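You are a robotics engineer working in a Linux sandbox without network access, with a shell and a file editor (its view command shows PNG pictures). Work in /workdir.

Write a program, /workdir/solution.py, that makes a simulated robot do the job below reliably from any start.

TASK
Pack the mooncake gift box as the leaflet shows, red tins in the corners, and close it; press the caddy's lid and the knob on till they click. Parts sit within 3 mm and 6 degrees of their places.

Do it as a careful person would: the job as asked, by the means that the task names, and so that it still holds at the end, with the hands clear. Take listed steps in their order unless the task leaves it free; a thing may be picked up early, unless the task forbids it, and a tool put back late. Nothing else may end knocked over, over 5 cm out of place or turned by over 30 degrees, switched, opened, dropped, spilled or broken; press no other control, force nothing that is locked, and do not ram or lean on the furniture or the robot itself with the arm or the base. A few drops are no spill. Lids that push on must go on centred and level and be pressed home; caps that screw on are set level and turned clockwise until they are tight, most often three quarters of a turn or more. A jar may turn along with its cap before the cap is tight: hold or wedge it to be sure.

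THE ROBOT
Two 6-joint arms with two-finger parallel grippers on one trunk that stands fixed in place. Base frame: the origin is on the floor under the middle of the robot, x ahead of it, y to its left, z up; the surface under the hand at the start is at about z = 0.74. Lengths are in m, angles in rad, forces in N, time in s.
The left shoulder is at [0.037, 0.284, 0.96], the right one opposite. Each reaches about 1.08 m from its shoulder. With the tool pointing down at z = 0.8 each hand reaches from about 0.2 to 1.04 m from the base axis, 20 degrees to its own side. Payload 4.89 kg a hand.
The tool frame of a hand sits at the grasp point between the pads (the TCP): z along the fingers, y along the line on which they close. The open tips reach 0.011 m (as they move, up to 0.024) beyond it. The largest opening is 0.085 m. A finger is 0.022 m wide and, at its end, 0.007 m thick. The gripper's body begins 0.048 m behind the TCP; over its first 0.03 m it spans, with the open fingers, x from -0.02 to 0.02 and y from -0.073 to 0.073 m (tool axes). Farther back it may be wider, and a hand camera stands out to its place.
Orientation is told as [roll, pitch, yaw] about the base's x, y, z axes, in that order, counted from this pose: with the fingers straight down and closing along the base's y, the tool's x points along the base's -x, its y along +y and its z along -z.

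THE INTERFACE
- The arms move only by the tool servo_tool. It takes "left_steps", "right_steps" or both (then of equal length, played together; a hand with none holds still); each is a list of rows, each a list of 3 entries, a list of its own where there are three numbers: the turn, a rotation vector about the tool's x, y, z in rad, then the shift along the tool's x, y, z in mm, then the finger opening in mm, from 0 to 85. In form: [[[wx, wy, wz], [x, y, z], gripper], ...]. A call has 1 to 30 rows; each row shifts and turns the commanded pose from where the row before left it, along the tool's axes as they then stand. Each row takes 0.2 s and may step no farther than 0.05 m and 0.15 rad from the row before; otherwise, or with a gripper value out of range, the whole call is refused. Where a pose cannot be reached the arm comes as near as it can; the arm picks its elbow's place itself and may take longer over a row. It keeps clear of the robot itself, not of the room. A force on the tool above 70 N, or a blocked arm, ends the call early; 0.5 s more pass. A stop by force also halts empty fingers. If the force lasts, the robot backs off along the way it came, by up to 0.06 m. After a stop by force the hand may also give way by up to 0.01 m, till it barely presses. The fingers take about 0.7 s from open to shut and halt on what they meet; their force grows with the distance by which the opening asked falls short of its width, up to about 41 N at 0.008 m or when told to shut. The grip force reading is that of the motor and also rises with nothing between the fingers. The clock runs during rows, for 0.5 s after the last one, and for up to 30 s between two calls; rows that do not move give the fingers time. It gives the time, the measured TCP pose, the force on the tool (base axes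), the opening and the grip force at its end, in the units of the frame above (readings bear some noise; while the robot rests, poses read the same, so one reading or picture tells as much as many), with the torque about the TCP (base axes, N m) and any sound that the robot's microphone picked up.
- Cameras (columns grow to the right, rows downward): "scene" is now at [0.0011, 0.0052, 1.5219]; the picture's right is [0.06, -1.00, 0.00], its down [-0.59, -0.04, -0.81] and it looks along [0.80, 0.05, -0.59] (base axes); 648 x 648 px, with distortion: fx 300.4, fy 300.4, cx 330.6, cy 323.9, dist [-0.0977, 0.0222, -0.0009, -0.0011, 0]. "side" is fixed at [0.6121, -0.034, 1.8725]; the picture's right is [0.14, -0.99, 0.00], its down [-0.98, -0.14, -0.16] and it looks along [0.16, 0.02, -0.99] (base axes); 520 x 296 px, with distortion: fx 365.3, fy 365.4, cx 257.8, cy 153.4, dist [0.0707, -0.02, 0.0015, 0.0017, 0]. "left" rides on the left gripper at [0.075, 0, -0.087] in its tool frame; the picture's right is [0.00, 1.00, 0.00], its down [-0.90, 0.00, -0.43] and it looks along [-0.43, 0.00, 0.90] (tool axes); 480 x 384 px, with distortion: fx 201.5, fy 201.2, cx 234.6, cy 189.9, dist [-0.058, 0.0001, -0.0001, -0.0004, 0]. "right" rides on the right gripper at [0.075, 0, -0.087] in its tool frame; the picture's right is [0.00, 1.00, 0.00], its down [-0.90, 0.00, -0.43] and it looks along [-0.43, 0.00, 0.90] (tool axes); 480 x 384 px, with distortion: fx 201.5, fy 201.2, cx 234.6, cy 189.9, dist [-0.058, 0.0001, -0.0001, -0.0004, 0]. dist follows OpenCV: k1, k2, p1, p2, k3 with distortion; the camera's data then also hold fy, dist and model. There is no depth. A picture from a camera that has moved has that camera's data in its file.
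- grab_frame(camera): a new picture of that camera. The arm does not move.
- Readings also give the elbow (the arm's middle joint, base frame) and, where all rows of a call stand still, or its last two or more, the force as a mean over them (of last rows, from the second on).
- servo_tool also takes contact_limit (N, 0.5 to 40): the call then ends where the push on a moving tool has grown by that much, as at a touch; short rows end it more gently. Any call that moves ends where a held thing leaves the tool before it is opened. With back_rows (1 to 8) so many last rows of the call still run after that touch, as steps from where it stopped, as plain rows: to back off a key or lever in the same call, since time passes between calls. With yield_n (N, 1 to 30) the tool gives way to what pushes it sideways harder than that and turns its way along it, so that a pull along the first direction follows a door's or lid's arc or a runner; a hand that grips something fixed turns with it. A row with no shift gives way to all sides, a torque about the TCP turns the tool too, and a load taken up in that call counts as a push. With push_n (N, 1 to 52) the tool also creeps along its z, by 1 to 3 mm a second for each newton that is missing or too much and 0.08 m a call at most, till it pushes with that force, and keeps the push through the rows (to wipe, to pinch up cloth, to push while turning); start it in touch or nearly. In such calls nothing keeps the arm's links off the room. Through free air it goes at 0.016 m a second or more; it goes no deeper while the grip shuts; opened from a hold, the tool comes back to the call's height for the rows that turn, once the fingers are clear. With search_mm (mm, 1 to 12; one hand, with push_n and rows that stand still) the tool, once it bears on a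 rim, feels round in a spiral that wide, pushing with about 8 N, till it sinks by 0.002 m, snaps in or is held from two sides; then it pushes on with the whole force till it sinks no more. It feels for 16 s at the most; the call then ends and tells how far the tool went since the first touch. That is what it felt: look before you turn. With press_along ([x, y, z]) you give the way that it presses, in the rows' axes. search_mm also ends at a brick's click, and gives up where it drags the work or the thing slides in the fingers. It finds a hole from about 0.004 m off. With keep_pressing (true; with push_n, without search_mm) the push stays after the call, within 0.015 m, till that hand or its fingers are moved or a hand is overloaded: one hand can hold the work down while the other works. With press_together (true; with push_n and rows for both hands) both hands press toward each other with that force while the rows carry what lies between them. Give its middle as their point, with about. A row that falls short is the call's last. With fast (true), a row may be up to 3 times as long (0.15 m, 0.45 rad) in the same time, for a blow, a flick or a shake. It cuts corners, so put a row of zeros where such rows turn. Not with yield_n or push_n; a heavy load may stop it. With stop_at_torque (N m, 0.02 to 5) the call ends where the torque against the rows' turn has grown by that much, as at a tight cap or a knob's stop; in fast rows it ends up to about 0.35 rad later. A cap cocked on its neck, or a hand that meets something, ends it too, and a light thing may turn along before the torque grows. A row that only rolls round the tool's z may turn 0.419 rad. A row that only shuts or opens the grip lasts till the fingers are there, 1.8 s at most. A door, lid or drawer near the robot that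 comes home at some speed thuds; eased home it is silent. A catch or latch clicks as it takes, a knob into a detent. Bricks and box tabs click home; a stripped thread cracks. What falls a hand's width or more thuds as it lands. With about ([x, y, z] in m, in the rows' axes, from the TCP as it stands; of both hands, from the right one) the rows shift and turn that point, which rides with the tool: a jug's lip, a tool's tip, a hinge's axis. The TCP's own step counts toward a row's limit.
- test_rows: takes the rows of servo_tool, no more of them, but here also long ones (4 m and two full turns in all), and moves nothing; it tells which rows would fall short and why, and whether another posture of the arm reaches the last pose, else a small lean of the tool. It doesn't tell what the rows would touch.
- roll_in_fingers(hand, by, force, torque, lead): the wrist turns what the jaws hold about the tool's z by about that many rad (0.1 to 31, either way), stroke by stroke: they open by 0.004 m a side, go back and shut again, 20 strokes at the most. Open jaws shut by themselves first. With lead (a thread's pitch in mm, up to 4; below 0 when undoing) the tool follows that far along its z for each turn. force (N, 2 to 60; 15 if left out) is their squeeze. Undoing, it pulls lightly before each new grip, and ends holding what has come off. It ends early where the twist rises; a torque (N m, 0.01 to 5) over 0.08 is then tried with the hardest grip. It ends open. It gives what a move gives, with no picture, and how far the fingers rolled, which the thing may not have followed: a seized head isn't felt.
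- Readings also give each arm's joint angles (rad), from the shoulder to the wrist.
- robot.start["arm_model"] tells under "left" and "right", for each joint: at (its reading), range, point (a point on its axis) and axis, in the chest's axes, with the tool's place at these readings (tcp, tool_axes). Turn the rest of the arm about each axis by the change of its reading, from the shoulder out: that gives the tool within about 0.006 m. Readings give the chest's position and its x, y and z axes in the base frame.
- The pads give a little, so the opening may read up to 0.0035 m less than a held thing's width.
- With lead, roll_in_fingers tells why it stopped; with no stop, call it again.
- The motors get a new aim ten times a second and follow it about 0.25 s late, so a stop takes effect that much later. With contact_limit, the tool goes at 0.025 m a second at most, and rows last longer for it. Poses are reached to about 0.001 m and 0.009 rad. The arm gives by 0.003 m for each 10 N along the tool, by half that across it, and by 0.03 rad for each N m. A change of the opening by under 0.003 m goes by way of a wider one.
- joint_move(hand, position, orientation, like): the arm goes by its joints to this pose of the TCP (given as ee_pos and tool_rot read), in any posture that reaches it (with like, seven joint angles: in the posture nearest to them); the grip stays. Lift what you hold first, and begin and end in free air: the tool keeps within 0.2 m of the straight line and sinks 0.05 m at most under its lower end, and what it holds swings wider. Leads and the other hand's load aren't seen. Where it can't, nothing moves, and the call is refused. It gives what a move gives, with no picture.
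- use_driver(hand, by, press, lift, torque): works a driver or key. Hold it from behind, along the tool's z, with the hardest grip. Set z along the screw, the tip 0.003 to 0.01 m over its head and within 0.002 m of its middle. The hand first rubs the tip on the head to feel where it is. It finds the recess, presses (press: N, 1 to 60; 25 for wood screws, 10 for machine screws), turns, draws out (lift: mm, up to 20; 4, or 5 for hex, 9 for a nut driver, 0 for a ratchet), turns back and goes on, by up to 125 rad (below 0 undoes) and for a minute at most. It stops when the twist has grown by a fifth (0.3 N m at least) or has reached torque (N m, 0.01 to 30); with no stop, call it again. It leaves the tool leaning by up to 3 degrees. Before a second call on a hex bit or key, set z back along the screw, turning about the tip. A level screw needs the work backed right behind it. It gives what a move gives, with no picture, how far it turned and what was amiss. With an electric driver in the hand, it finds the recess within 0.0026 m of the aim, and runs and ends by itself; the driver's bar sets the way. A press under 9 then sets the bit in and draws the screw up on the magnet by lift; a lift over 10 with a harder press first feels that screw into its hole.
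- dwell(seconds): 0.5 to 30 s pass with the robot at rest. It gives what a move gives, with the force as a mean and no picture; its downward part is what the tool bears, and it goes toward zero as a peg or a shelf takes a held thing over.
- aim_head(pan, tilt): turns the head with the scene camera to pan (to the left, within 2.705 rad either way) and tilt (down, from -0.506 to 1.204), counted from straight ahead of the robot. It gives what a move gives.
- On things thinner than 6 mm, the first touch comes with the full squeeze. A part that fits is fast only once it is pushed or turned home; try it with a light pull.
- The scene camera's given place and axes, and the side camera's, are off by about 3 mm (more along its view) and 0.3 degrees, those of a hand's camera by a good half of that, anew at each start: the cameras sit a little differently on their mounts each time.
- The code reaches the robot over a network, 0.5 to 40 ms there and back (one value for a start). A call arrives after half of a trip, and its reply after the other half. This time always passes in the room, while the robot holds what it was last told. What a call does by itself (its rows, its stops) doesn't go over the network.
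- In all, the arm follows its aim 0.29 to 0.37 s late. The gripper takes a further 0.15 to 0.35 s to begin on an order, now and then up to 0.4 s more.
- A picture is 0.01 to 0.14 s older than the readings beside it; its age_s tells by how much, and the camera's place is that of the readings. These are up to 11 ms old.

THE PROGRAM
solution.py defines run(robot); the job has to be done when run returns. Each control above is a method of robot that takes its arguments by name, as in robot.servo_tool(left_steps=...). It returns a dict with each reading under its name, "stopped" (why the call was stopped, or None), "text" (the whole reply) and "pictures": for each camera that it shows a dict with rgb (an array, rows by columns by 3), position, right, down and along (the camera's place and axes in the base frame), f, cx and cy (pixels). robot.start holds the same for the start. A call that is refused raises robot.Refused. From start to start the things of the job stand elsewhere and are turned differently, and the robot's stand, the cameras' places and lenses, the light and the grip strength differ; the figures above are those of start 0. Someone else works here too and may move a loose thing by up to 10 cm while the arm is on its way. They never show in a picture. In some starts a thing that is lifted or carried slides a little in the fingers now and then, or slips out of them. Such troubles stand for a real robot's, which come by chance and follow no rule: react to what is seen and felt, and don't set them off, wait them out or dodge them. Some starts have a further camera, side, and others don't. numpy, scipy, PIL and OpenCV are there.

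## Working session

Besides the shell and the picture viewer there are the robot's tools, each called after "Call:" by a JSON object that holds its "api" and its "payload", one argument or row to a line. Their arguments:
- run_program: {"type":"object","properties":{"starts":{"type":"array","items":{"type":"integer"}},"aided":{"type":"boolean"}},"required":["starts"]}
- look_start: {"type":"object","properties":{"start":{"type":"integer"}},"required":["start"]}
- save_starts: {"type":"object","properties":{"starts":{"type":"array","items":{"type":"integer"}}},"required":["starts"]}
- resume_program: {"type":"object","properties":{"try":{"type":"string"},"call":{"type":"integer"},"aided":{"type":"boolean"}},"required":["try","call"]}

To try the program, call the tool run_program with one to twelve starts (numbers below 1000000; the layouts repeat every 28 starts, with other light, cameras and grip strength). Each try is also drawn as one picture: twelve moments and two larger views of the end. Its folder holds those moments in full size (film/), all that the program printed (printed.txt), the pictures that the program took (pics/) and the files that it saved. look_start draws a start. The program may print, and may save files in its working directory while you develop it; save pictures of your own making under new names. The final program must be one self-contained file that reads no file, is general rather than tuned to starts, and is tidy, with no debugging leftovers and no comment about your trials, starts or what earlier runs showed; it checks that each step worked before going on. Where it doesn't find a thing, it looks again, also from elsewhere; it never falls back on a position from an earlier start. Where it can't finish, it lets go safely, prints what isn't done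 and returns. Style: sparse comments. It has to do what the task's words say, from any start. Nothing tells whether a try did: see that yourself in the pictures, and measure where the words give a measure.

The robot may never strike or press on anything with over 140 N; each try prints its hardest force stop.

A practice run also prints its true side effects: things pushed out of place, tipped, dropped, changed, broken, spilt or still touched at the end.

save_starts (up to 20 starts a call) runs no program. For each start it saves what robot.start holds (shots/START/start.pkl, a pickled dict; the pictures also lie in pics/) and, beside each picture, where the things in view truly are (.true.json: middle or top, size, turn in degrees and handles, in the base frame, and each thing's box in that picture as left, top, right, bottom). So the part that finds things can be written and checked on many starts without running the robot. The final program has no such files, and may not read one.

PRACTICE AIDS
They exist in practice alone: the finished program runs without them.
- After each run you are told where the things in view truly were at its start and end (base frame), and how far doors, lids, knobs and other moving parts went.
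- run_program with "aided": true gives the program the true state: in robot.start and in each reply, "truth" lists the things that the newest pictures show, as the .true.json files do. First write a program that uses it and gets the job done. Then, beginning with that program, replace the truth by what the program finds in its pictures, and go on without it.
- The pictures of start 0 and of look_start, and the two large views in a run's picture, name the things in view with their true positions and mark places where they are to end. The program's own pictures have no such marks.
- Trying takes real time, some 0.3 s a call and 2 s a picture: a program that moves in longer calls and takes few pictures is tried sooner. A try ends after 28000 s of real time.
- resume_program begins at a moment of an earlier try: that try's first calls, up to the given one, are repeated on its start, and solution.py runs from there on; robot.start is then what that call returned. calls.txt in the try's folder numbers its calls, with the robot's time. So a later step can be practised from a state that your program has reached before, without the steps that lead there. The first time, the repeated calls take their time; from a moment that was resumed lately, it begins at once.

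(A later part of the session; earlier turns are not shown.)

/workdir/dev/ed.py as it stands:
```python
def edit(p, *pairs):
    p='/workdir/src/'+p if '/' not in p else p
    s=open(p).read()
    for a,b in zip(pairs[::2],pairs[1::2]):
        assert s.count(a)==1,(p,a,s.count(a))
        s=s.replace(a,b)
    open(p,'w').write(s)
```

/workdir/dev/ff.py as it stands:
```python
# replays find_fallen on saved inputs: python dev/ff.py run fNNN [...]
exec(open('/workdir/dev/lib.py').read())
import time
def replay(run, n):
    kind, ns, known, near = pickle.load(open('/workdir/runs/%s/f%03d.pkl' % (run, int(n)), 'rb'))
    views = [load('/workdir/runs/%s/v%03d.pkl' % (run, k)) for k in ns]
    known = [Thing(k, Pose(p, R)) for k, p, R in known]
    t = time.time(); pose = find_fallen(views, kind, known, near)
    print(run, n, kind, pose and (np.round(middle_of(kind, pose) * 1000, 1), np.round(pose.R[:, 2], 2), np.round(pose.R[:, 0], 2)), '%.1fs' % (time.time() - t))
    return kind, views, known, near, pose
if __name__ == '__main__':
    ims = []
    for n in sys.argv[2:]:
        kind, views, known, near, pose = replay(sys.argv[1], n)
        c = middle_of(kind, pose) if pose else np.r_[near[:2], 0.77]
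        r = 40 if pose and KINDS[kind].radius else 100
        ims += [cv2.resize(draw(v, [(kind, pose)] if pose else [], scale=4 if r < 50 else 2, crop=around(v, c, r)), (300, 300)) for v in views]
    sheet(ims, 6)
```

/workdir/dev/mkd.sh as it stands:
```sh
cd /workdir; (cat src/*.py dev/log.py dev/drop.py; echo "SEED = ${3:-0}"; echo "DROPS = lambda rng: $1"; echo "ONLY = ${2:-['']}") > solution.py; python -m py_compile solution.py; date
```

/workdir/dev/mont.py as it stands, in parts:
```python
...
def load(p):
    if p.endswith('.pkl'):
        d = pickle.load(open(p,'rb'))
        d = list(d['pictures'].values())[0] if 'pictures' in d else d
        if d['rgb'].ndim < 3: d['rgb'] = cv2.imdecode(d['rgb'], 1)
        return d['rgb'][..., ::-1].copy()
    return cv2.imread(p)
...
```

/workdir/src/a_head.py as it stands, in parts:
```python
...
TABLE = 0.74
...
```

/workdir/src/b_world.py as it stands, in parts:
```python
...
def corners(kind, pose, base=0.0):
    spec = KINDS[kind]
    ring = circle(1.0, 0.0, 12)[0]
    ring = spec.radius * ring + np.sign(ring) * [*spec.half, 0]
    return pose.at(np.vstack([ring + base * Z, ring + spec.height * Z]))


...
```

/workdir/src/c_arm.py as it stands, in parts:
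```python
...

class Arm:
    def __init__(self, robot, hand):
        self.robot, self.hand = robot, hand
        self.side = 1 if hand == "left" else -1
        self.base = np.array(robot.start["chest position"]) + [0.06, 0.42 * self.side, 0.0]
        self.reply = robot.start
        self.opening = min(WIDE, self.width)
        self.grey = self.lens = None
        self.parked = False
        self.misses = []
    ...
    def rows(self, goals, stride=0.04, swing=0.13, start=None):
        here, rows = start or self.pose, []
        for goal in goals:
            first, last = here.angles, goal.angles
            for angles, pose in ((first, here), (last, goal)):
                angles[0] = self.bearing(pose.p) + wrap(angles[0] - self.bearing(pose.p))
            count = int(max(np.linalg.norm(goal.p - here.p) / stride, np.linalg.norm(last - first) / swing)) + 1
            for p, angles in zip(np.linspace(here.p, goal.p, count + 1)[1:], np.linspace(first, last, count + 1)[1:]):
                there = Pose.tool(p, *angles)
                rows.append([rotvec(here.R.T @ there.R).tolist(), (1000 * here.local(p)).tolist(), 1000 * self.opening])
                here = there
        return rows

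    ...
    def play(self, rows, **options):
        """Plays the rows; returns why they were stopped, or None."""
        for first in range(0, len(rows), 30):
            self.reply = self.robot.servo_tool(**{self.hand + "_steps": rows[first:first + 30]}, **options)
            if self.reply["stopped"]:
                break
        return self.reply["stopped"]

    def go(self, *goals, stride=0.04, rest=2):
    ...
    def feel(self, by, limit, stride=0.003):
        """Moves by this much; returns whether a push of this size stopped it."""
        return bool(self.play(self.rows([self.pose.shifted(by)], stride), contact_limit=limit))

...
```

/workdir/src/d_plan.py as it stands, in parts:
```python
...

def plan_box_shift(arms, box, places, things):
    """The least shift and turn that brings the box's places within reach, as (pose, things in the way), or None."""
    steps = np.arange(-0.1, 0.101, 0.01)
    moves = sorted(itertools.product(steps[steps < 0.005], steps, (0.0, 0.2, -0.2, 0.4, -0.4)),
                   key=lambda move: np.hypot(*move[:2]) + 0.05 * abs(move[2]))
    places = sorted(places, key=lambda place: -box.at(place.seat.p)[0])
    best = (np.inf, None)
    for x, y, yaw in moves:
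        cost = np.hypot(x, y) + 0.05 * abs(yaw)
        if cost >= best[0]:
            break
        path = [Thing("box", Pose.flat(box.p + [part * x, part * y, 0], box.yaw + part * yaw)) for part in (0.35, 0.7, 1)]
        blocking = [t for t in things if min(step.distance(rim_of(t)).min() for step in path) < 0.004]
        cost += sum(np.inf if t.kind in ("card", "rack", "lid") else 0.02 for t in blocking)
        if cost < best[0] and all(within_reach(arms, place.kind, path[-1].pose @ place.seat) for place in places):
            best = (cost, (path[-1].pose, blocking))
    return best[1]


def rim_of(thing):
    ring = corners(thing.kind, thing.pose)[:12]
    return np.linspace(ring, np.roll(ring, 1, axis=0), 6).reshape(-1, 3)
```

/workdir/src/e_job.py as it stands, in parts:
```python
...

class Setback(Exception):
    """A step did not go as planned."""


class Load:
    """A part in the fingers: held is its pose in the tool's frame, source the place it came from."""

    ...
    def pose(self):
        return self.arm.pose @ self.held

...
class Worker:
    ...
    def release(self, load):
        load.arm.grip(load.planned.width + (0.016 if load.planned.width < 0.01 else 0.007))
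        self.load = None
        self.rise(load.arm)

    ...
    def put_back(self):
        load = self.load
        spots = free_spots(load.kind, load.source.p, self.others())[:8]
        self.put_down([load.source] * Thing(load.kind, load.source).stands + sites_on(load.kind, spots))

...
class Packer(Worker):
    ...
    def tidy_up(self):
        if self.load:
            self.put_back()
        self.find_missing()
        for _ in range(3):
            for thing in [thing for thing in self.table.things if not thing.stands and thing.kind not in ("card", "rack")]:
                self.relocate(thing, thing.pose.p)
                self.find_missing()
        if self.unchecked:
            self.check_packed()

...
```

View /workdir/pics/m.png

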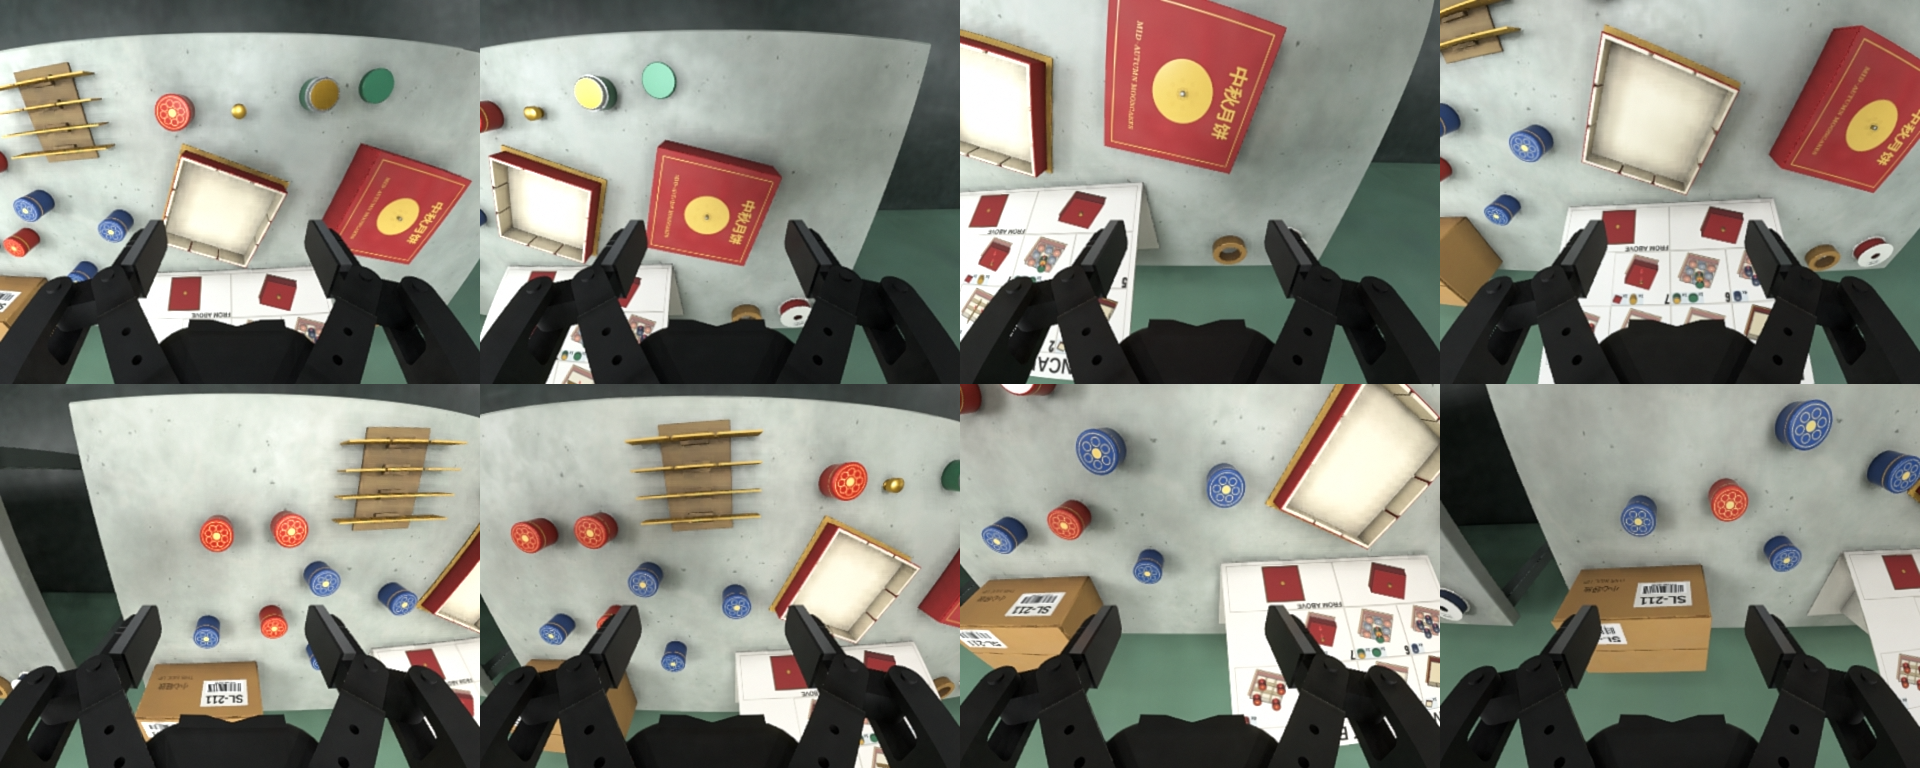

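```bash
cd /workdir && python - <<'E'
exec(open('dev/ed.py').read())
edit('c_arm.py',
'''class Arm:
''','''class Setback(Exception):
    """A step did not go as planned."""


class Arm:
''',
'''            count = int(max(np.linalg.norm(goal.p - here.p) / stride, np.linalg.norm(last - first) / swing)) + 1
''','''            yaw, tilt, roll = abs(last - first)
            count = int(max(np.linalg.norm(goal.p - here.p) / stride, np.hypot(yaw + roll, tilt) / swing)) + 1
''',
'''            self.reply = self.robot.servo_tool(**{self.hand + "_steps": rows[first:first + 30]}, **options)
''','''            try:
                self.reply = self.robot.servo_tool(**{self.hand + "_steps": rows[first:first + 30]}, **options)
            except self.robot.Refused as refusal:
                raise Setback(f"a move was refused ({refusal})") from None
''')
edit('e_job.py',
'''class Setback(Exception):
    """A step did not go as planned."""


''','',
'''            if self.load:
                self.put_back()
        for arm in self.arms:
''','''            if self.load:
                self.put_back()
        with contextlib.suppress(Setback):
            if self.load:
                self.load.arm.feel((TABLE - 0.005 - self.load.arm.pose.p[2]) * Z, 4)
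                self.release(self.load)
        for arm in self.arms:
''')
edit('d_plan.py',
'''

def rim_of(thing):
    ring = corners(thing.kind, thing.pose)[:12]
    return np.linspace(ring, np.roll(ring, 1, axis=0), 6).reshape(-1, 3)
''','',
'''def plan_box_shift(''','''def rim_of(thing):
    ring = corners(thing.kind, thing.pose)[:12]
    return np.linspace(ring, np.roll(ring, 1, axis=0), 6).reshape(-1, 3)


def plan_box_shift(''')
E
tail -c 300 src/d_plan.py; sh dev/mkd.sh "{'divider 1': rng.uniform(0.1,0.9), 'divider 3': rng.uniform(0.1,0.9)}" "['divider']" 3
```

```text
p in path) < 0.004]
        cost += sum(np.inf if t.kind in ("card", "rack", "lid") else 0.02 for t in blocking)
        if cost < best[0] and all(within_reach(arms, place.kind, path[-1].pose @ place.seat) for place in places):
            best = (cost, (path[-1].pose, blocking))
    return best[1]
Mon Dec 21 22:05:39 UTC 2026
```

Call:
{"api": "run_program", "payload": {
  "starts": [29,33,36]
}}

```text
start 29: the program ran to its end; ended at 345 s after 146 calls; force stops 0; side effects: none; picture: runs/025_start29/film.png
truly, at the start (base frame, m): 
truly, at the end (base frame, m): mooncake box base middle [0.83, 0.05, 0.758], turned -90.0 degrees; slotted card divider middle [0.688, -0.129, 0.752], turned -106.0 degrees; slotted card divider middle [0.693, -0.165, 0.759], turned -106.0 degrees; slotted card divider middle [0.727, -0.174, 0.759], turned -105.0 degrees; slotted card divider middle [0.762, -0.183, 0.759], turned -105.0 degrees; lotus mooncake tin middle [0.98, 0.014, 0.762], turned -98.0 degrees; lotus mooncake tin middle [0.801, -0.315, 0.762], turned -73.0 degrees; lotus mooncake tin middle [0.925, -0.281, 0.762], turned 179.0 degrees; lotus mooncake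 tin middle [0.959, -0.115, 0.762], turned -48.0 degrees; bean mooncake tin middle [1.029, -0.242, 0.762], turned 138.0 degrees; bean mooncake tin middle [0.979, -0.381, 0.762], turned 81.0 degrees; bean mooncake tin middle [0.895, -0.201, 0.762], turned -122.0 degrees; bean mooncake tin middle [0.804, -0.442, 0.762], turned -92.0 degrees; tea caddy middle [0.653, 0.069, 0.76], turned 80.0 degrees; mooncake box lid middle [0.876, 0.335, 0.771], turned -41.0 degrees; tea caddy lid middle [0.648, 0.351, 0.746], turned 82.0 degrees
Setback: the divider slipped out of the fingers.
Setback: the fingers missed the divider.
Setback: can't get hold of the divider.
Setback: can't get hold of the divider.
Setback: can't get hold of the divider.
Setback: can't get hold of the divider.
Setback: can't get hold of the divider.
Not done: divider 1, divider 2, divider 3, divider 4.

start 33: the program ran to its end; ended at 328 s after 134 calls; force stops 0; side effects: none; picture: runs/025_start33/film.png
truly, at the start (base frame, m): 
truly, at the end (base frame, m): mooncake box base middle [0.87, 0.146, 0.758], turned 6.0 degrees; slotted card divider middle [0.653, -0.136, 0.759], turned -91.0 degrees; slotted card divider middle [0.711, -0.108, 0.752], turned -91.0 degrees; slotted card divider middle [0.727, -0.138, 0.759], turned -91.0 degrees; slotted card divider middle [0.761, -0.138, 0.759], turned -91.0 degrees; lotus mooncake tin middle [0.744, -0.307, 0.762], turned 49.0 degrees; lotus mooncake tin middle [0.854, -0.155, 0.762], turned 102.0 degrees; lotus mooncake tin middle [1.023, -0.351, 0.762], turned 140.0 degrees; lotus mooncake tin middle [0.832, -0.353, 0.762], turned 94.0 degrees; bean mooncake tin middle [0.833, -0.037, 0.762], turned 28.0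 degrees; bean mooncake tin middle [0.957, -0.125, 0.762], turned 104.0 degrees; bean mooncake tin middle [1.022, -0.222, 0.762], turned 2.0 degrees; bean mooncake tin middle [0.887, -0.24, 0.762], turned -71.0 degrees; tea caddy middle [0.704, 0.043, 0.76], turned 17.0 degrees; mooncake box lid middle [0.85, 0.392, 0.771], turned -5.0 degrees; tea caddy lid middle [0.671, 0.404, 0.746], turned -81.0 degrees
Setback: the divider slipped out of the fingers.
Setback: can't get hold of the divider.
Setback: can't get hold of the divider.
Setback: can't get hold of the divider.
Setback: can't get hold of the divider.
Setback: can't get hold of the divider.
Setback: can't get hold of the divider.
Not done: divider 1, divider 2, divider 3, divider 4.

start 36: the program ran to its end; ended at 608 s after 285 calls; force stops 0; side effects: none; picture: runs/025_start36/film.png
truly, at the start (base frame, m): mooncake box base middle [0.897, 0.03, 0.758], turned 81.0 degrees; slotted card divider middle [0.663, -0.259, 0.759], turned -92.0 degrees; slotted card divider middle [0.699, -0.26, 0.759], turned -92.0 degrees; slotted card divider middle [0.735, -0.261, 0.759], turned -92.0 degrees; slotted card divider middle [0.771, -0.263, 0.759], turned -92.0 degrees; lotus mooncake tin middle [0.851, -0.237, 0.762], turned 56.0 degrees; lotus mooncake tin middle [0.916, -0.358, 0.762], turned -43.0 degrees; lotus mooncake tin middle [0.939, -0.242, 0.762], turned -3.0 degrees; lotus mooncake tin middle [0.831, -0.379, 0.762], turned -46.0 degrees; bean mooncake tin middle [1.024, -0.419, 0.762], turned 149.0 degrees; bean mooncake tin middle [0.756, -0.481, 0.762], turned 154.0 degrees; bean mooncake tin middle [0.863, -0.144, 0.762], turned -96.0 degrees; bean mooncake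 tin middle [0.938, -0.512, 0.762], turned -54.0 degrees; tea caddy middle [0.751, 0.385, 0.76], turned -13.0 degrees; mooncake box lid middle [0.916, 0.363, 0.771], turned 83.0 degrees; tea caddy lid middle [0.726, -0.04, 0.746], turned 24.0 degrees
truly, at the end (base frame, m): 
Setback: the divider slipped out of the fingers.
Setback: the divider slipped out of the fingers.
Setback: the fingers missed the divider.
The box is packed and closed.
```

```bash
cd /workdir && python dev/sum.py 025 | cut -c1-200; python dev/ff.py 025_start29 $(ls runs/025_start29/f*.pkl | head -2 | sed 's/.*f\([0-9]*\).pkl/\1/') && cp pics/m.png pics/m2.png;  python dev/ff.py 025_start33 $(ls runs/025_start33/f*.pkl | head -1 | sed 's/.*f\([0-9]*\).pkl/\1/'); python -c "
import cv2,numpy as np
cv2.imwrite('pics/m.png',np.vstack([cv2.imread('pics/m2.png'),cv2.imread('pics/m.png')]))"
```

```text
== 025_start29
 #0 
    0.0 PLAN {'divider 1': [0.34], 'divider 3': [0.31]}
 #3 insert_divider ['divider 1'] | card right tilt 0.0 
    129.6 DROP card [722.7, -84.0, 817.3]
    131.7 PRINT Setback: the divider slipped out of the fingers.
    152.6 FALLEN v029 card near [722.8, -83.9, 817.4] ('at', [685.0, -128.7, 751.5], 'axis', [0.88, -0.21, 0.43])
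 #4 insert_divider ['divider 1']
    152.6 DO hand_over
    180.1 !! left stopped in row 1 (left hand): the held thing left the tool; the commanded pose is now the measured one [] at [695.3, -52.2, 770.8] w 0.0196
    183.3 PRINT Setback: the fingers missed the divider.
    210.8 FALLEN v036 card near [672.8, -125.7, 745.4] ('at', [687.4, -129.5, 751.7], 'axis', [0.88, -0.24, 0.42])
 #5 insert_divider ['divider 1']
    210.8 DO relocate
    210.8 PRINT Setback: can't get hold of the divider.
    241.4 FALLEN v042 card near [675.1, -126.2, 745.8] ('at', [687.4, -129.2, 751.8], 'axis', [0.88, -0.24, 0.42])
 #6 insert_divider ['divider 1']
    241.4 DO relocate
    241.4 PRINT Setback: can't get hold of the divider.
    272.5 FALLEN v048 card near [675.1, -125.9, 745.9] ('at', [687.4, -129.2, 751.9], 'axis', [0.88, -0.24, 0.42])
 #7 insert_divider ['divider 1']
    272.5 DO relocate
    272.5 PRINT Setback: can't get hold of the divider.
    302.6 FALLEN v054 card near [675.2, -125.9, 746.0] ('at', [687.5, -129.3, 751.9], 'axis', [0.88, -0.23, 0.42])
 #8 insert_divider ['divider 1']
    302.6 DO relocate
    302.6 PRINT Setback: can't get hold of the divider.
    333.1 FALLEN v060 card near [675.3, -126.0, 746.0] ('at', [687.4, -129.3, 751.5], 'axis', [0.88, -0.24, 0.42])
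 #9 insert_divider ['divider 1']
    333.1 DO relocate
    333.1 PRINT Setback: can't get hold of the divider.
    345.2 PRINT Not done: divider 1, divider 2, divider 3, divider 4.
   final []
== 025_start33
 #0 
    0.0 PLAN {'divider 1': [0.23], 'divider 3': [0.49]}
 #3 insert_divider ['divider 1'] | card left tilt 0.0 
    134.3 DROP card [746.0, -55.2, 817.6]
    136.4 PRINT Setback: the divider slipped out of the fingers.
    164.4 FALLEN v029 card near [746.0, -55.2, 817.6] ('at', [710.4, -107.8, 751.4], 'axis', [0.89, -0.01, 0.45])
 #4 insert_divider ['divider 1']
    164.4 DO relocate
    164.4 PRINT Setback: can't get hold of the divider.
    194.7 FALLEN v035 card near [697.8, -107.7, 745.1] ('at', [710.3, -108.0, 751.7], 'axis', [0.87, -0.01, 0.49])
 #5 insert_divider ['divider 1']
    194.7 DO relocate
    194.7 PRINT Setback: can't get hold of the divider.
    225.4 FALLEN v041 card near [698.1, -107.8, 744.8] ('at', [710.5, -107.9, 751.9], 'axis', [0.87, -0.01, 0.48])
 #6 insert_divider ['divider 1']
    225.4 DO relocate
    225.4 PRINT Setback: can't get hold of the divider.
    255.9 FALLEN v047 card near [698.2, -107.7, 745.1] ('at', [710.6, -107.9, 751.9], 'axis', [0.87, -0.01, 0.5])
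 #7 insert_divider ['divider 1']
    255.9 DO relocate
    255.9 PRINT Setback: can't get hold of the divider.
    285.5 FALLEN v053 card near [698.4, -107.7, 745.0] ('at', [710.3, -107.9, 751.8], 'axis', [0.87, -0.01, 0.49])
 #8 insert_divider ['divider 1']
    285.5 DO relocate
    285.5 PRINT Setback: can't get hold of the divider.
    315.8 FALLEN v059 card near [698.1, -107.7, 745.0] ('at', [710.6, -107.7, 751.5], 'axis', [0.88, -0.01, 0.47])
 #9 insert_divider ['divider 1']
    315.8 DO relocate
    315.8 PRINT Setback: can't get hold of the divider.
    327.7 PRINT Not done: divider 1, divider 2, divider 3, divider 4.
   final []
== 025_start36
 #0 
    0.0 PLAN {'divider 1': [0.29], 'divider 3': [0.57]}
 #3 insert_divider ['divider 1'] | card left tilt 0.2 
    134.0 DROP card [772.4, -165.4, 817.1]
    136.1 PRINT Setback: the divider slipped out of the fingers.
    164.1 FALLEN v029 card near [772.5, -165.4, 817.1] ('at', [706.5, -236.1, 755.1], 'axis', [-1.0, -0.1, -0.03])
    192.9 FALLEN v035 card near [706.5, -236.1, 755.1] ('at', [706.8, -236.2, 754.8], 'axis', [-1.0, -0.09, 0.05])
 #4 insert_divider ['divider 1']
    192.9 DO hand_over
    247.0 DO level_divider
 #6 insert_divider ['divider 3'] | card right tilt 0.5 
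    350.7 DROP card [843.0, -53.3, 816.5]
    352.8 PRINT Setback: the divider slipped out of the fingers.
    376.3 FALLEN v053 card near [843.1, -53.3, 816.5] ('at', [816.6, -140.4, 743.6], 'axis', [-1.0, 0.07, 0.01])
    405.1 FALLEN v059 card near [816.6, -140.4, 743.6] ('at', [816.9, -140.3, 743.4], 'axis', [-1.0, 0.07, 0.03])
 #7 insert_divider ['divider 3']
    405.1 DO shift_box
    429.8 DO hand_over
    445.9 PRINT Setback: the fingers missed the divider.
    470.9 FALLEN v067 card near [802.9, -139.4, 743.8] ('at', [804.0, -103.4, 743.2], 'axis', [-0.99, -0.14, 0.03])
 #8 insert_divider ['divider 3']
    470.9 DO hand_over
    524.3 DO level_divider
 #9 insert_divider ['divider 4'] | card right tilt 0.2 
    607.5 PRINT The box is packed and closed.
   final []
025_start29 029 card (array([ 685. , -128.7,  751.5]), array([ 0.88, -0.21,  0.43]), array([-0.25, -0.97,  0.02])) 8.0s
025_start29 036 card (array([ 687.4, -129.5,  751.7]), array([ 0.88, -0.24,  0.42]), array([ 0.28,  0.96, -0.05])) 8.6s
025_start33 029 card (array([ 710.4, -107.8,  751.4]), array([ 0.89, -0.01,  0.45]), array([-0.01, -1.  ,  0.  ])) 6.1s
```

View /workdir/pics/m.png

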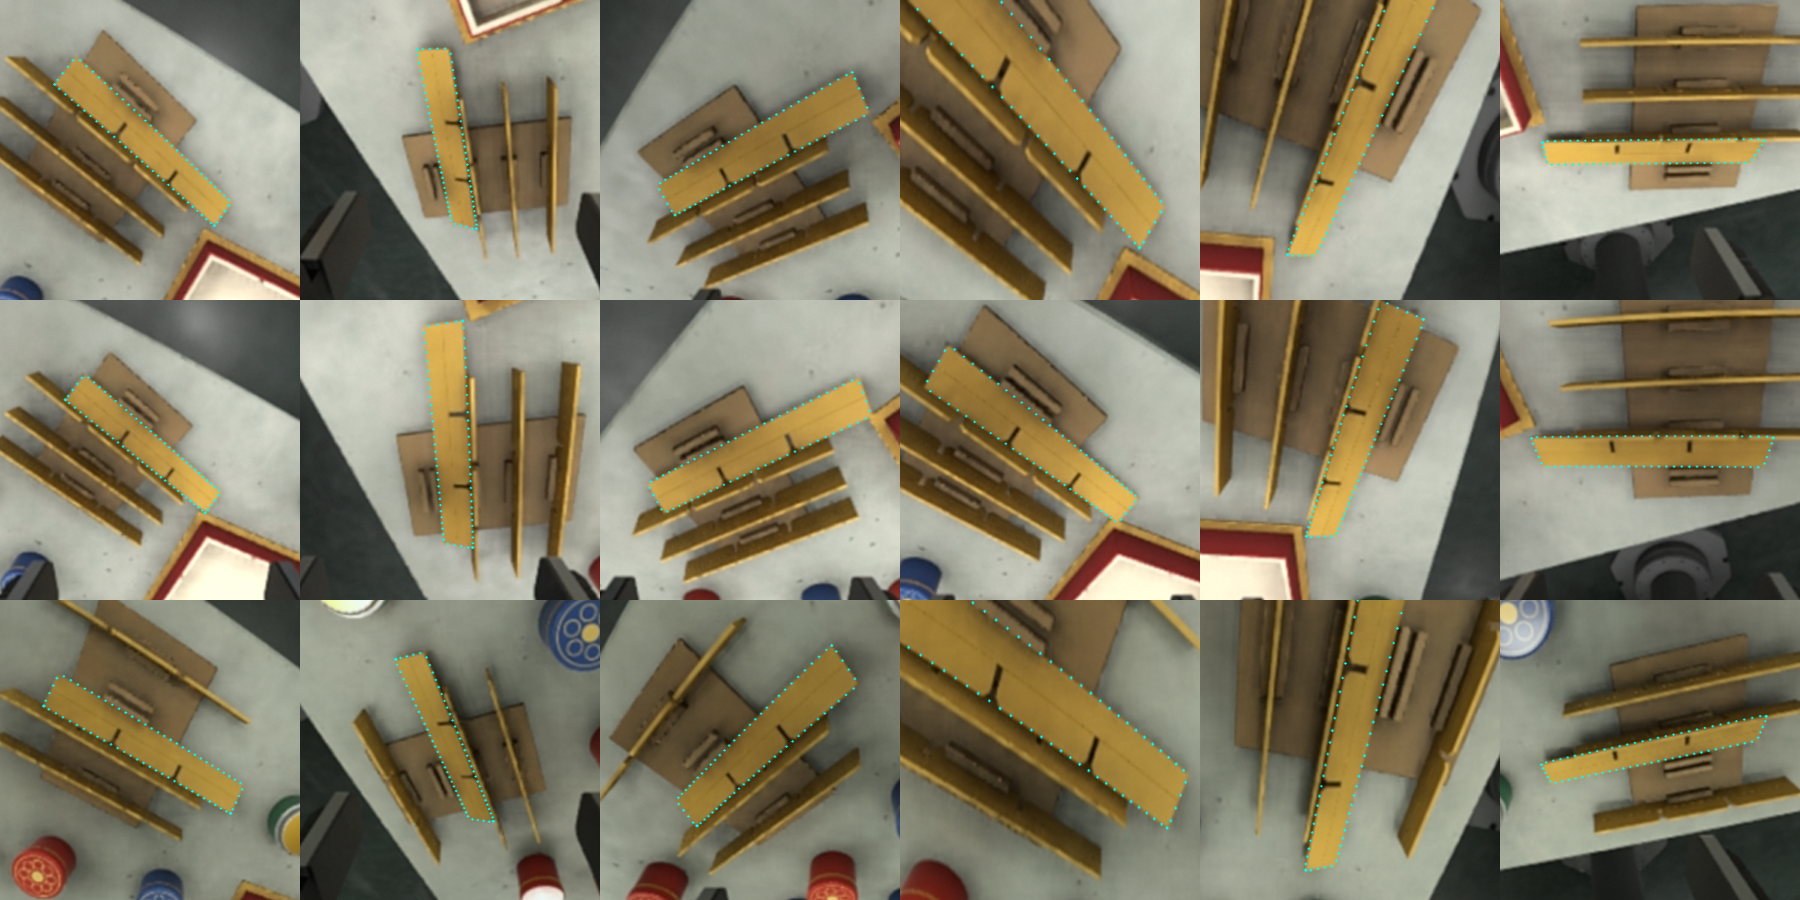

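```bash
cd /workdir && for d in runs/0*; do if [ -f $d/printed.txt ] && ! grep -q "DROPS" $d/solution.py 2>/dev/null; then n=$(grep -c -i -E "slip|left the tool|lost|drop" $d/printed.txt); c=$(wc -l < $d/calls.txt 2>/dev/null); echo "$d calls=$c: $(grep -i -E "slip|left the tool|drop" $d/printed.txt | cut -c1-110 | head -4 | tr '\n' '|')"; fi; done; grep -l "left the tool" runs/*/log.txt | tr '\n' ' '
```

```text
runs/003_start3 calls=22: 
runs/005_start3 calls=110: 
runs/006_start3 calls=87: 
runs/007_start0 calls=18: 
runs/007_start1 calls=18: 
runs/007_start2 calls=18: 
runs/007_start36 calls=18: 
runs/007_start39 calls=18: 
runs/007_start4 calls=18: 
runs/007_start40 calls=18: 
runs/007_start41 calls=18: 
runs/007_start5 calls=18: 
runs/007_start6 calls=18: 
runs/007_start7 calls=18: 
runs/007_start9 calls=18: 
runs/008_start3 calls=87: 
runs/009_start3 calls=170: 
runs/010_start28 calls=93: 
runs/010_start29 calls=93: 
runs/010_start30 calls=93: 
runs/010_start32 calls=87: 
runs/010_start34 calls=93: 
runs/010_start35 calls=94: 
runs/010_start37 calls=93: 
runs/010_start5 calls=93: 
runs/011_start0 calls=190: 
runs/011_start1 calls=231: Trying again: the divider slipped out of the fingers.|
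runs/011_start2 calls=294: 
runs/011_start4 calls=204: 
runs/012_start3 calls=68: 
runs/013_start3 calls=58: 
runs/013_start4 calls=102: 
runs/014_start3 calls=133: 
runs/014_start4 calls=18: 
runs/015_start0 calls=613: Trying again: the blue tin slipped out of the fingers.|Trying again: the blue tin slipped out of the fingers.|
runs/015_start1 calls=407: Trying again: the divider slipped out of the fingers.|Trying again: the blue tin slipped out of the fingers.|
runs/015_start3 calls=525: 
runs/015_start5 calls=630: 
runs/016_start0 calls=54: 
runs/016_start3 calls=53: 
runs/016_start5 calls=53: 
runs/017_start3 calls=123: 
runs/017_start6 calls=126: 
runs/017_start7 calls=128: 
runs/018_start0 calls=411: Trying again: the blue tin slipped out of the fingers.|
runs/018_start1 calls=403: 
runs/018_start5 calls=422: Trying again: the divider slipped out of the fingers.|
runs/018_start6 calls=385: 
runs/018_start7 calls=391: 
runs/018_start9 calls=392: 
runs/019_start10 calls=458: 
runs/019_start2 calls=442: 
runs/019_start4 calls=526: 
runs/019_start8 calls=597: 
runs/023_start34 calls=65: 
runs/024_start34 calls=217: 
runs/011_start1/log.txt runs/015_start0/log.txt runs/015_start1/log.txt runs/018_start0/log.txt runs/018_start5/log.txt runs/020_start31/log.txt runs/021_start33/log.txt runs/025_start29/log.txt 
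```

```bash
cd /workdir && for d in 011_start1 015_start1 018_start5; do echo == $d; grep -n -B6 -A12 "left the tool" runs/$d/log.txt | head -24 | cut -c1-220; done; grep -c "pick card" runs/01[1-9]*/log.txt runs/02*/log.txt | awk -F: '{s+=$2} END {print s}'
```

```text
== 011_start1
31- 209.0    grip 18.0 -> 17.8 0.1
32- 218.4    order [np.float64(0.654), np.float64(0.692), np.float64(0.725), np.float64(0.76)] [[0.3400000035762787, 0.3499999940395355], [0.44999998807907104, 0.10000000149011612], [0.03999999910593033, -0.0500000007450
33- 218.4  pick card left tilt -0.0 cost 0.79 grip [-57.0, 0.0, 40.0]
34- 226.7    see v031 card [654.5, -156.3] d [0.5, -0.0] dyaw 2.7 
35- 231.7    feel 4 asked -68.6 went [0.2, -1.4, -68.2] False F [-0.1, -0.2, 0.0] T [0.0, -0.01, 0.01]
36- 237.4    grip -6.0 -> 2.4 29.3
37: 240.0   !! left stopped in row 3 (left hand): the held thing left the tool; the commanded pose is now the measured one [] at [667.8, -101.6, 853.8] w 0.0
38- 240.0 PRINT Trying again: the divider slipped out of the fingers.
39- 266.4 survey to v039 [('lid', 0.88, 0.33), ('box', 0.82, 0.05), ('red', 0.98, 0.01), ('red', 0.96, -0.12), ('red', 0.8, -0.32), ('red', 0.93, -0.28), ('blue', 0.9, -0.2), ('blue', 1.03, -0.25), ('blue', 0.98, -0.38),
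40- 301.0 survey to v047 [('lid', 0.88, 0.33), ('box', 0.82, 0.05), ('red', 0.98, 0.01), ('red', 0.96, -0.12), ('red', 0.8, -0.32), ('red', 0.93, -0.28), ('blue', 0.9, -0.2), ('blue', 1.03, -0.25), ('blue', 0.98, -0.38),
41- 337.6 survey to v055 [('lid', 0.88, 0.33), ('box', 0.82, 0.05), ('red', 0.98, 0.01), ('red', 0.96, -0.12), ('red', 0.8, -0.32), ('red', 0.93, -0.28), ('blue', 0.9, -0.2), ('blue', 1.03, -0.25), ('blue', 0.98, -0.38),
42- 337.6 PRINT Trying again: can't find the divider.
43- 372.2 survey to v063 [('lid', 0.88, 0.33), ('box', 0.82, 0.05), ('red', 0.98, 0.01), ('red', 0.96, -0.12), ('red', 0.8, -0.32), ('red', 0.93, -0.28), ('blue', 0.9, -0.2), ('blue', 1.03, -0.25), ('blue', 0.98, -0.38),
44- 408.4 survey to v071 [('lid', 0.88, 0.33), ('box', 0.82, 0.05), ('red', 0.98, 0.01), ('red', 0.96, -0.12), ('red', 0.8, -0.32), ('red', 0.93, -0.28), ('blue', 0.9, -0.2), ('blue', 1.03, -0.25), ('blue', 0.98, -0.38),
45- 443.1 survey to v079 [('lid', 0.88, 0.33), ('box', 0.82, 0.05), ('red', 0.98, 0.01), ('red', 0.96, -0.12), ('red', 0.8, -0.32), ('red', 0.93, -0.28), ('blue', 0.9, -0.2), ('blue', 1.03, -0.25), ('blue', 0.98, -0.38),
46- 443.1 PRINT Trying again: can't find the divider.
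47- 451.7 PRINT Not done: insert divider 1, insert divider 2, insert divider 3, insert divider 4, pack red tin 1, pack red tin 2, pack red tin 3, pack red tin 4, pack blue tin 1, pack blue tin 2, pack blue tin 3, pack bl
== 015_start1
42- 233.3    grip 18.0 -> 18.0 0.1
43- 236.2    order [687.1, 656.4, 762.4, 727.7] [[45.5, 44.9], [44.3, 36.5], [-0.3, 5.1], [-8.0, -7.0]]
44- 236.2  pick card right tilt -0.0 cost 0.09 grip [0.0, 0.0, 40.0]
45- 238.8    see v033 card [687.7, -179.4] d [0.6, -0.0] dyaw -1.5 
46- 243.7    feel 4 asked -69.0 went [-0.1, 2.8, -68.4] False F [-0.3, 0.2, 0.0] T [-0.04, 0.03, -0.01]
47- 249.4    grip -6.0 -> 2.4 29.3
48: 251.6   !! right stopped in row 1 (right hand): the held thing left the tool; the commanded pose is now the measured one [] at [689.2, -179.1, 855.1] w 0.0
49- 251.6 PRINT Trying again: the divider slipped out of the fingers.
50- 280.7 survey to v041 [('lid', 0.88, 0.33), ('box', 0.82, 0.05), ('red', 0.98, 0.01), ('red', 0.96, -0.12), ('red', 0.8, -0.32), ('red', 0.93, -0.28), ('blue', 0.9, -0.2), ('blue', 1.03, -0.25), ('blue', 0.98, -0.38),
51- 289.8    order [686.8, 655.7, 726.9, 761.8] [[46.9, 40.6], [32.3, 36.3], [9.9, -0.8], [2.2, -12.7]]
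52- 289.8  pick card right tilt -0.0 cost 0.09 grip [0.0, 0.0, 40.0]
53- 291.8    see v043 card [688.0, -179.2] d [1.2, 0.3] dyaw 0.3 
54- 296.7    feel 4 asked -69.2 went [-0.3, -0.2, -70.5] False F [-0.9, -0.9, 0.4] T [0.02, -0.04, 0.0]
55- 299.6    grip -6.0 -> 2.5 29.6
56- 302.4    inhand v044 card d [-0.3, -0.6, 0.0] rot [0.0, 0.0, 4.9] sup 1.00 seen 0.39 w 2.5
57- 306.1    inhand v045 card d [-0.0, -0.0, -0.0] rot [-0.0, -0.0, -0.3] sup 1.00 seen 0.39 w 2.5
58- 306.1    see v045 box [823.9, 48.4] d [0.4, -0.0] dyaw -0.4 
59- 314.2    rock True [-1.1, 0.2, 22.8] yaw -0.5 F [-0.1 -0.6 -0.1] T 0.02
60- 316.7    feel 7 asked -26.0 went [-0.4, -0.8, -22.8] False F [-0.5, 0.0, 5.8] T [-0.05, 0.06, 0.05]
--
152- 603.4 STEP pack ['blue']
153- 603.4  pick blue right tilt 0.4 cost 0.44 grip [-4.1, 0.0, 55.6]
154- 609.6    see v076 blue [1029.4, -242.1] d [-0.9, 0.0] dyaw 0.0 
155- 614.5    feel 4 asked -74.9 went [-2.1, 0.7, -76.4] False F [0.2, -0.5, 0.7] T [-0.01, 0.05, 0.03]
== 018_start5
31- 192.3    see v030 box [868.3, 144.2] d [-0.0, -1.6] dyaw 5.3 
32- 192.3 STEP insert_divider []
33- 192.3  pick card left tilt -0.0 cost 0.12 grip [0.0, 0.0, 36.5]
34- 196.7    see v031 card [725.6, -137.5] d [-0.2, 0.0] dyaw 0.0 
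35- 201.7    feel 4 asked -68.8 went [-2.4, -1.5, -67.9] False F [-0.3, 0.3, 1.0] T [-0.02, 0.0, 0.01]
36- 204.5    grip -6.0 -> 2.5 17.7
37: 206.4   !! left stopped in row 4 (left hand): the held thing left the tool; the commanded pose is now the measured one [] at [725.7, -135.5, 850.5] w 0.0001
38- 207.9 PRINT Trying again: the divider slipped out of the fingers.
39- 234.6 survey to v039 [('lid', 0.85, 0.39), ('box', 0.87, 0.14), ('red', 0.85, -0.16), ('red', 1.02, -0.35), ('red', 0.83, -0.35), ('red', 0.74, -0.31), ('blue', 0.89, -0.24), ('blue', 0.83, -0.04), ('blue', 0.95, -0.
40- 234.6  pick card left tilt -0.0 cost 0.12 grip [0.0, 0.0, 36.5]
41- 247.8    see v040 card [725.5, -137.6] d [0.2, -0.1] dyaw -6.2 
42- 252.9    feel 4 asked -69.8 went [0.0, -1.6, -69.2] False F [0.3, -0.6, 1.5] T [0.02, 0.01, -0.01]
43- 257.2    grip -6.0 -> 2.3 17.6
44- 260.2    inhand v041 card d [0.5, -0.4, 0.0] rot [0.0, 0.0, -5.5] sup 0.88 seen 0.39 w 2.3
45- 263.3    inhand v042 card d [0.0, 0.2, -0.0] rot [-0.0, 0.0, 3.0] sup 0.80 seen 0.39 w 2.3
46- 263.3    see v042 box [868.4, 144.0] d [0.1, -0.2] dyaw -1.5 
47- 274.7    rock True [-0.3, -0.4, 22.4] yaw 1.9 F [1.  0.5 0.2] T 0.00
48- 277.5    feel 7 asked -26.0 went [-1.4, 0.6, -22.4] True F [0.7, 0.2, 1.6] T [0.1, -0.02, -0.01]
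49- 277.5    seated [-1.1, -1.7, -0.0]
119
```

```bash
cd /workdir && awk '$1>=192 && $1<=530' runs/025_start36/log.txt | cut -c1-170 | grep -v -E "rock|check" | head -70; python dev/ff.py 025_start36 35 59 67
```

```text
 192.9   FALLEN v035 card near [706.5, -236.1, 755.1] ('at', [706.8, -236.2, 754.8], 'axis', [-1.0, -0.09, 0.05])
 192.9 STEP insert_divider ['divider 1']
 192.9   DO hand_over
 192.9  pick card left tilt 0.0 cost 0.84 grip [56.0, -21.6, 14.0] 28.0
 208.3    see v036 card [720.7, -235.0] d [0.0, 0.0] dyaw 0.0 
 213.8    feel 4 asked -77.1 went [-4.0, -1.2, -76.7] False F [-0.8, -0.7, 1.0] T [0.01, 0.03, 0.01]
 216.6    grip 20.0 -> 28.0 19.0
 219.6    inhand v037 card d [-0.8, 0.2, 1.6] rot [3.6, 24.0, -1.2] sup 1.00 seen 0.19 w 28.0
 234.5    feel 4 asked -74.1 went [0.7, 72.9, -75.3] False F [-0.3, 0.2, -0.1] T [0.01, -0.02, -0.01]
 237.7    grip -6.0 -> 2.7 17.9
 239.0    grip 42.0 -> 41.9 0.0
 247.0    inhand v038 card d [-0.0, -0.2, -0.0] rot [-0.0, 0.0, -6.7] sup 1.00 seen 0.43 w 2.3
 247.0    see v038 box [897.6, 30.0] d [0.3, -0.0] dyaw -0.7 
 247.0   DO level_divider
 255.0    feel 9 asked -33.0 went [-0.2, -0.6, -24.6] True F [-0.2, -0.7, 1.4] T [0.01, 0.01, 0.03]
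 255.0    lower left 0.3 off [-0.5, -0.8] rot [-3.6, 0.8, 5.8]
 257.8    inhand v039 card d [0.1, 0.2, -0.0] rot [0.0, 0.0, 0.3] sup 1.00 seen 0.43 w 2.3
 257.8    see v039 box [897.2, 30.2] d [-0.4, 0.1] dyaw 0.4 
 261.3    feel 3 asked -12.0 went [-0.2, 0.0, -11.0] False F [0.6, 0.0, 0.2] T [0.02, 0.02, 0.0]
 261.3    lower left 0.7 off [-0.7, 0.2] rot [2.0, 4.0, -1.9]
 273.3    feel 7 asked -26.0 went [0.1, 0.4, -21.6] True F [0.3, 0.6, 1.0] T [0.0, 0.07, -0.01]
 274.6    grip 18.0 -> 18.1 0.0
 278.4    see v040 box [896.2, 31.1] d [-1.0, 0.9] dyaw -2.2 
 278.4 STEP insert_divider ['divider 2']
 281.7  pick card left tilt 0.1 cost 0.17 grip [-1.3, 0.0, 37.5] 2.0
 290.7    see v042 card [663.2, -258.7] d [0.5, 0.1] dyaw 0.9 
 296.0    feel 4 asked -74.5 went [-1.5, -0.2, -72.8] False F [-0.2, 0.6, -0.7] T [0.01, 0.04, -0.01]
 302.0    grip -6.0 -> 2.5 18.6
 305.0    inhand v043 card d [0.1, -0.2, -0.0] rot [0.0, 0.0, -6.5] sup 0.81 seen 0.43 w 2.5
 308.9    inhand v044 card d [-0.2, 0.1, -0.0] rot [0.0, 0.0, -0.7] sup 1.00 seen 0.43 w 2.5
 308.9    see v044 box [896.3, 31.5] d [0.2, 0.4] dyaw 1.0 
 313.8    feel 3 asked -12.0 went [0.5, -0.2, -12.6] False F [-0.3, -0.1, 0.1] T [0.01, 0.03, 0.01]
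 313.8    lower left -0.9 off [0.3, -0.4] rot [-3.7, -1.0, -0.9]
 323.0    feel 7 asked -26.0 went [0.2, 0.1, -21.7] True F [1.2, 0.2, 1.0] T [-0.02, 0.02, -0.01]
 324.3    grip 18.0 -> 17.8 0.1
 327.6    see v045 box [895.2, 31.3] d [-1.1, -0.2] dyaw 2.2 
 327.6 STEP insert_divider ['divider 3']
 327.6  pick card right tilt 0.5 cost 0.83 grip [-6.7, 0.0, 38.8] 2.0
 335.8    see v046 card [734.9, -261.7] d [-0.5, -0.5] dyaw -1.5 
 341.1    feel 4 asked -74.2 went [0.7, -0.7, -74.1] False F [0.7, -0.4, 0.4] T [-0.01, 0.02, 0.01]
 344.1    grip -6.0 -> 2.5 18.8
 347.2    inhand v047 card d [0.4, 0.2, -0.0] rot [-0.0, -0.0, -0.4] sup 1.00 seen 0.40 w 2.5
 350.7   DROP card [843.0, -53.3, 816.5]
 352.8 PRINT Setback: the divider slipped out of the fingers.
 376.3   FALLEN v053 card near [843.1, -53.3, 816.5] ('at', [816.6, -140.4, 743.6], 'axis', [-1.0, 0.07, 0.01])
 405.1   FALLEN v059 card near [816.6, -140.4, 743.6] ('at', [816.9, -140.3, 743.4], 'axis', [-1.0, 0.07, 0.03])
 405.1 STEP insert_divider ['divider 3']
 405.1   DO shift_box
 415.7    see v060 box [895.2, 31.6] d [0.0, 0.3] dyaw 0.1 
 420.9    feel 4 asked -74.3 went [-0.7, 0.4, -75.0] False F [-0.3, -1.0, -0.2] T [-0.02, 0.0, -0.01]
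 423.9    grip -1.5 -> 5.7 23.6
 428.5    grip 22.5 -> 23.1 0.1
 429.8   DO hand_over
 429.8  pick card right tilt 0.0 cost 0.73 grip [-56.0, -21.6, 14.0] 28.0
 436.3    see v061 card [802.9, -139.4] d [0.0, 0.0] dyaw 0.0 
 441.8    feel 4 asked -77.1 went [-2.7, 0.1, -73.3] True F [-0.1, 0.1, -0.5] T [-0.03, 0.03, 0.01]
 443.1    grip 20.0 -> 20.2 0.9
 444.4    grip 38.0 -> 38.3 0.2
 445.9 PRINT Setback: the fingers missed the divider.
 470.9   FALLEN v067 card near [802.9, -139.4, 743.8] ('at', [804.0, -103.4, 743.2], 'axis', [-0.99, -0.14, 0.03])
 470.9 STEP insert_divider ['divider 3']
 470.9   DO hand_over
 470.9  pick card right tilt 0.0 cost 0.72 grip [-56.0, -21.6, 14.0] 28.0
 484.6    see v068 card [790.1, -105.3] d [0.0, 0.0] dyaw 0.0 
 490.0    feel 4 asked -77.3 went [-1.8, -0.1, -76.7] False F [-0.2, -0.1, 0.7] T [-0.02, -0.03, -0.03]
 491.3    grip 20.0 -> 28.4 18.7
 494.3    inhand v069 card d [0.7, 0.0, -1.3] rot [0.4, 16.2, 0.5] sup 1.00 seen 0.19 w 28.4
 509.3    feel 4 asked -74.6 went [0.0, -74.8, -75.1] False F [-0.5, -0.5, 0.3] T [0.04, 0.04, 0.0]
 512.3    grip -6.0 -> 2.7 18.4
 513.6    grip 42.0 -> 42.0 0.1
025_start36 35 card (array([ 706.8, -236.2,  754.8]), array([-1.  , -0.09,  0.05]), array([-0.09,  0.98, -0.15])) 4.1s
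025_start36 59 card (array([ 816.9, -140.3,  743.4]), array([-1.  ,  0.07,  0.03]), array([0.07, 1.  , 0.02])) 5.1s
025_start36 67 card (array([ 804. , -103.4,  743.2]), array([-0.99, -0.14,  0.03]), array([ 0.14, -0.99, -0.02])) 4.3s
```

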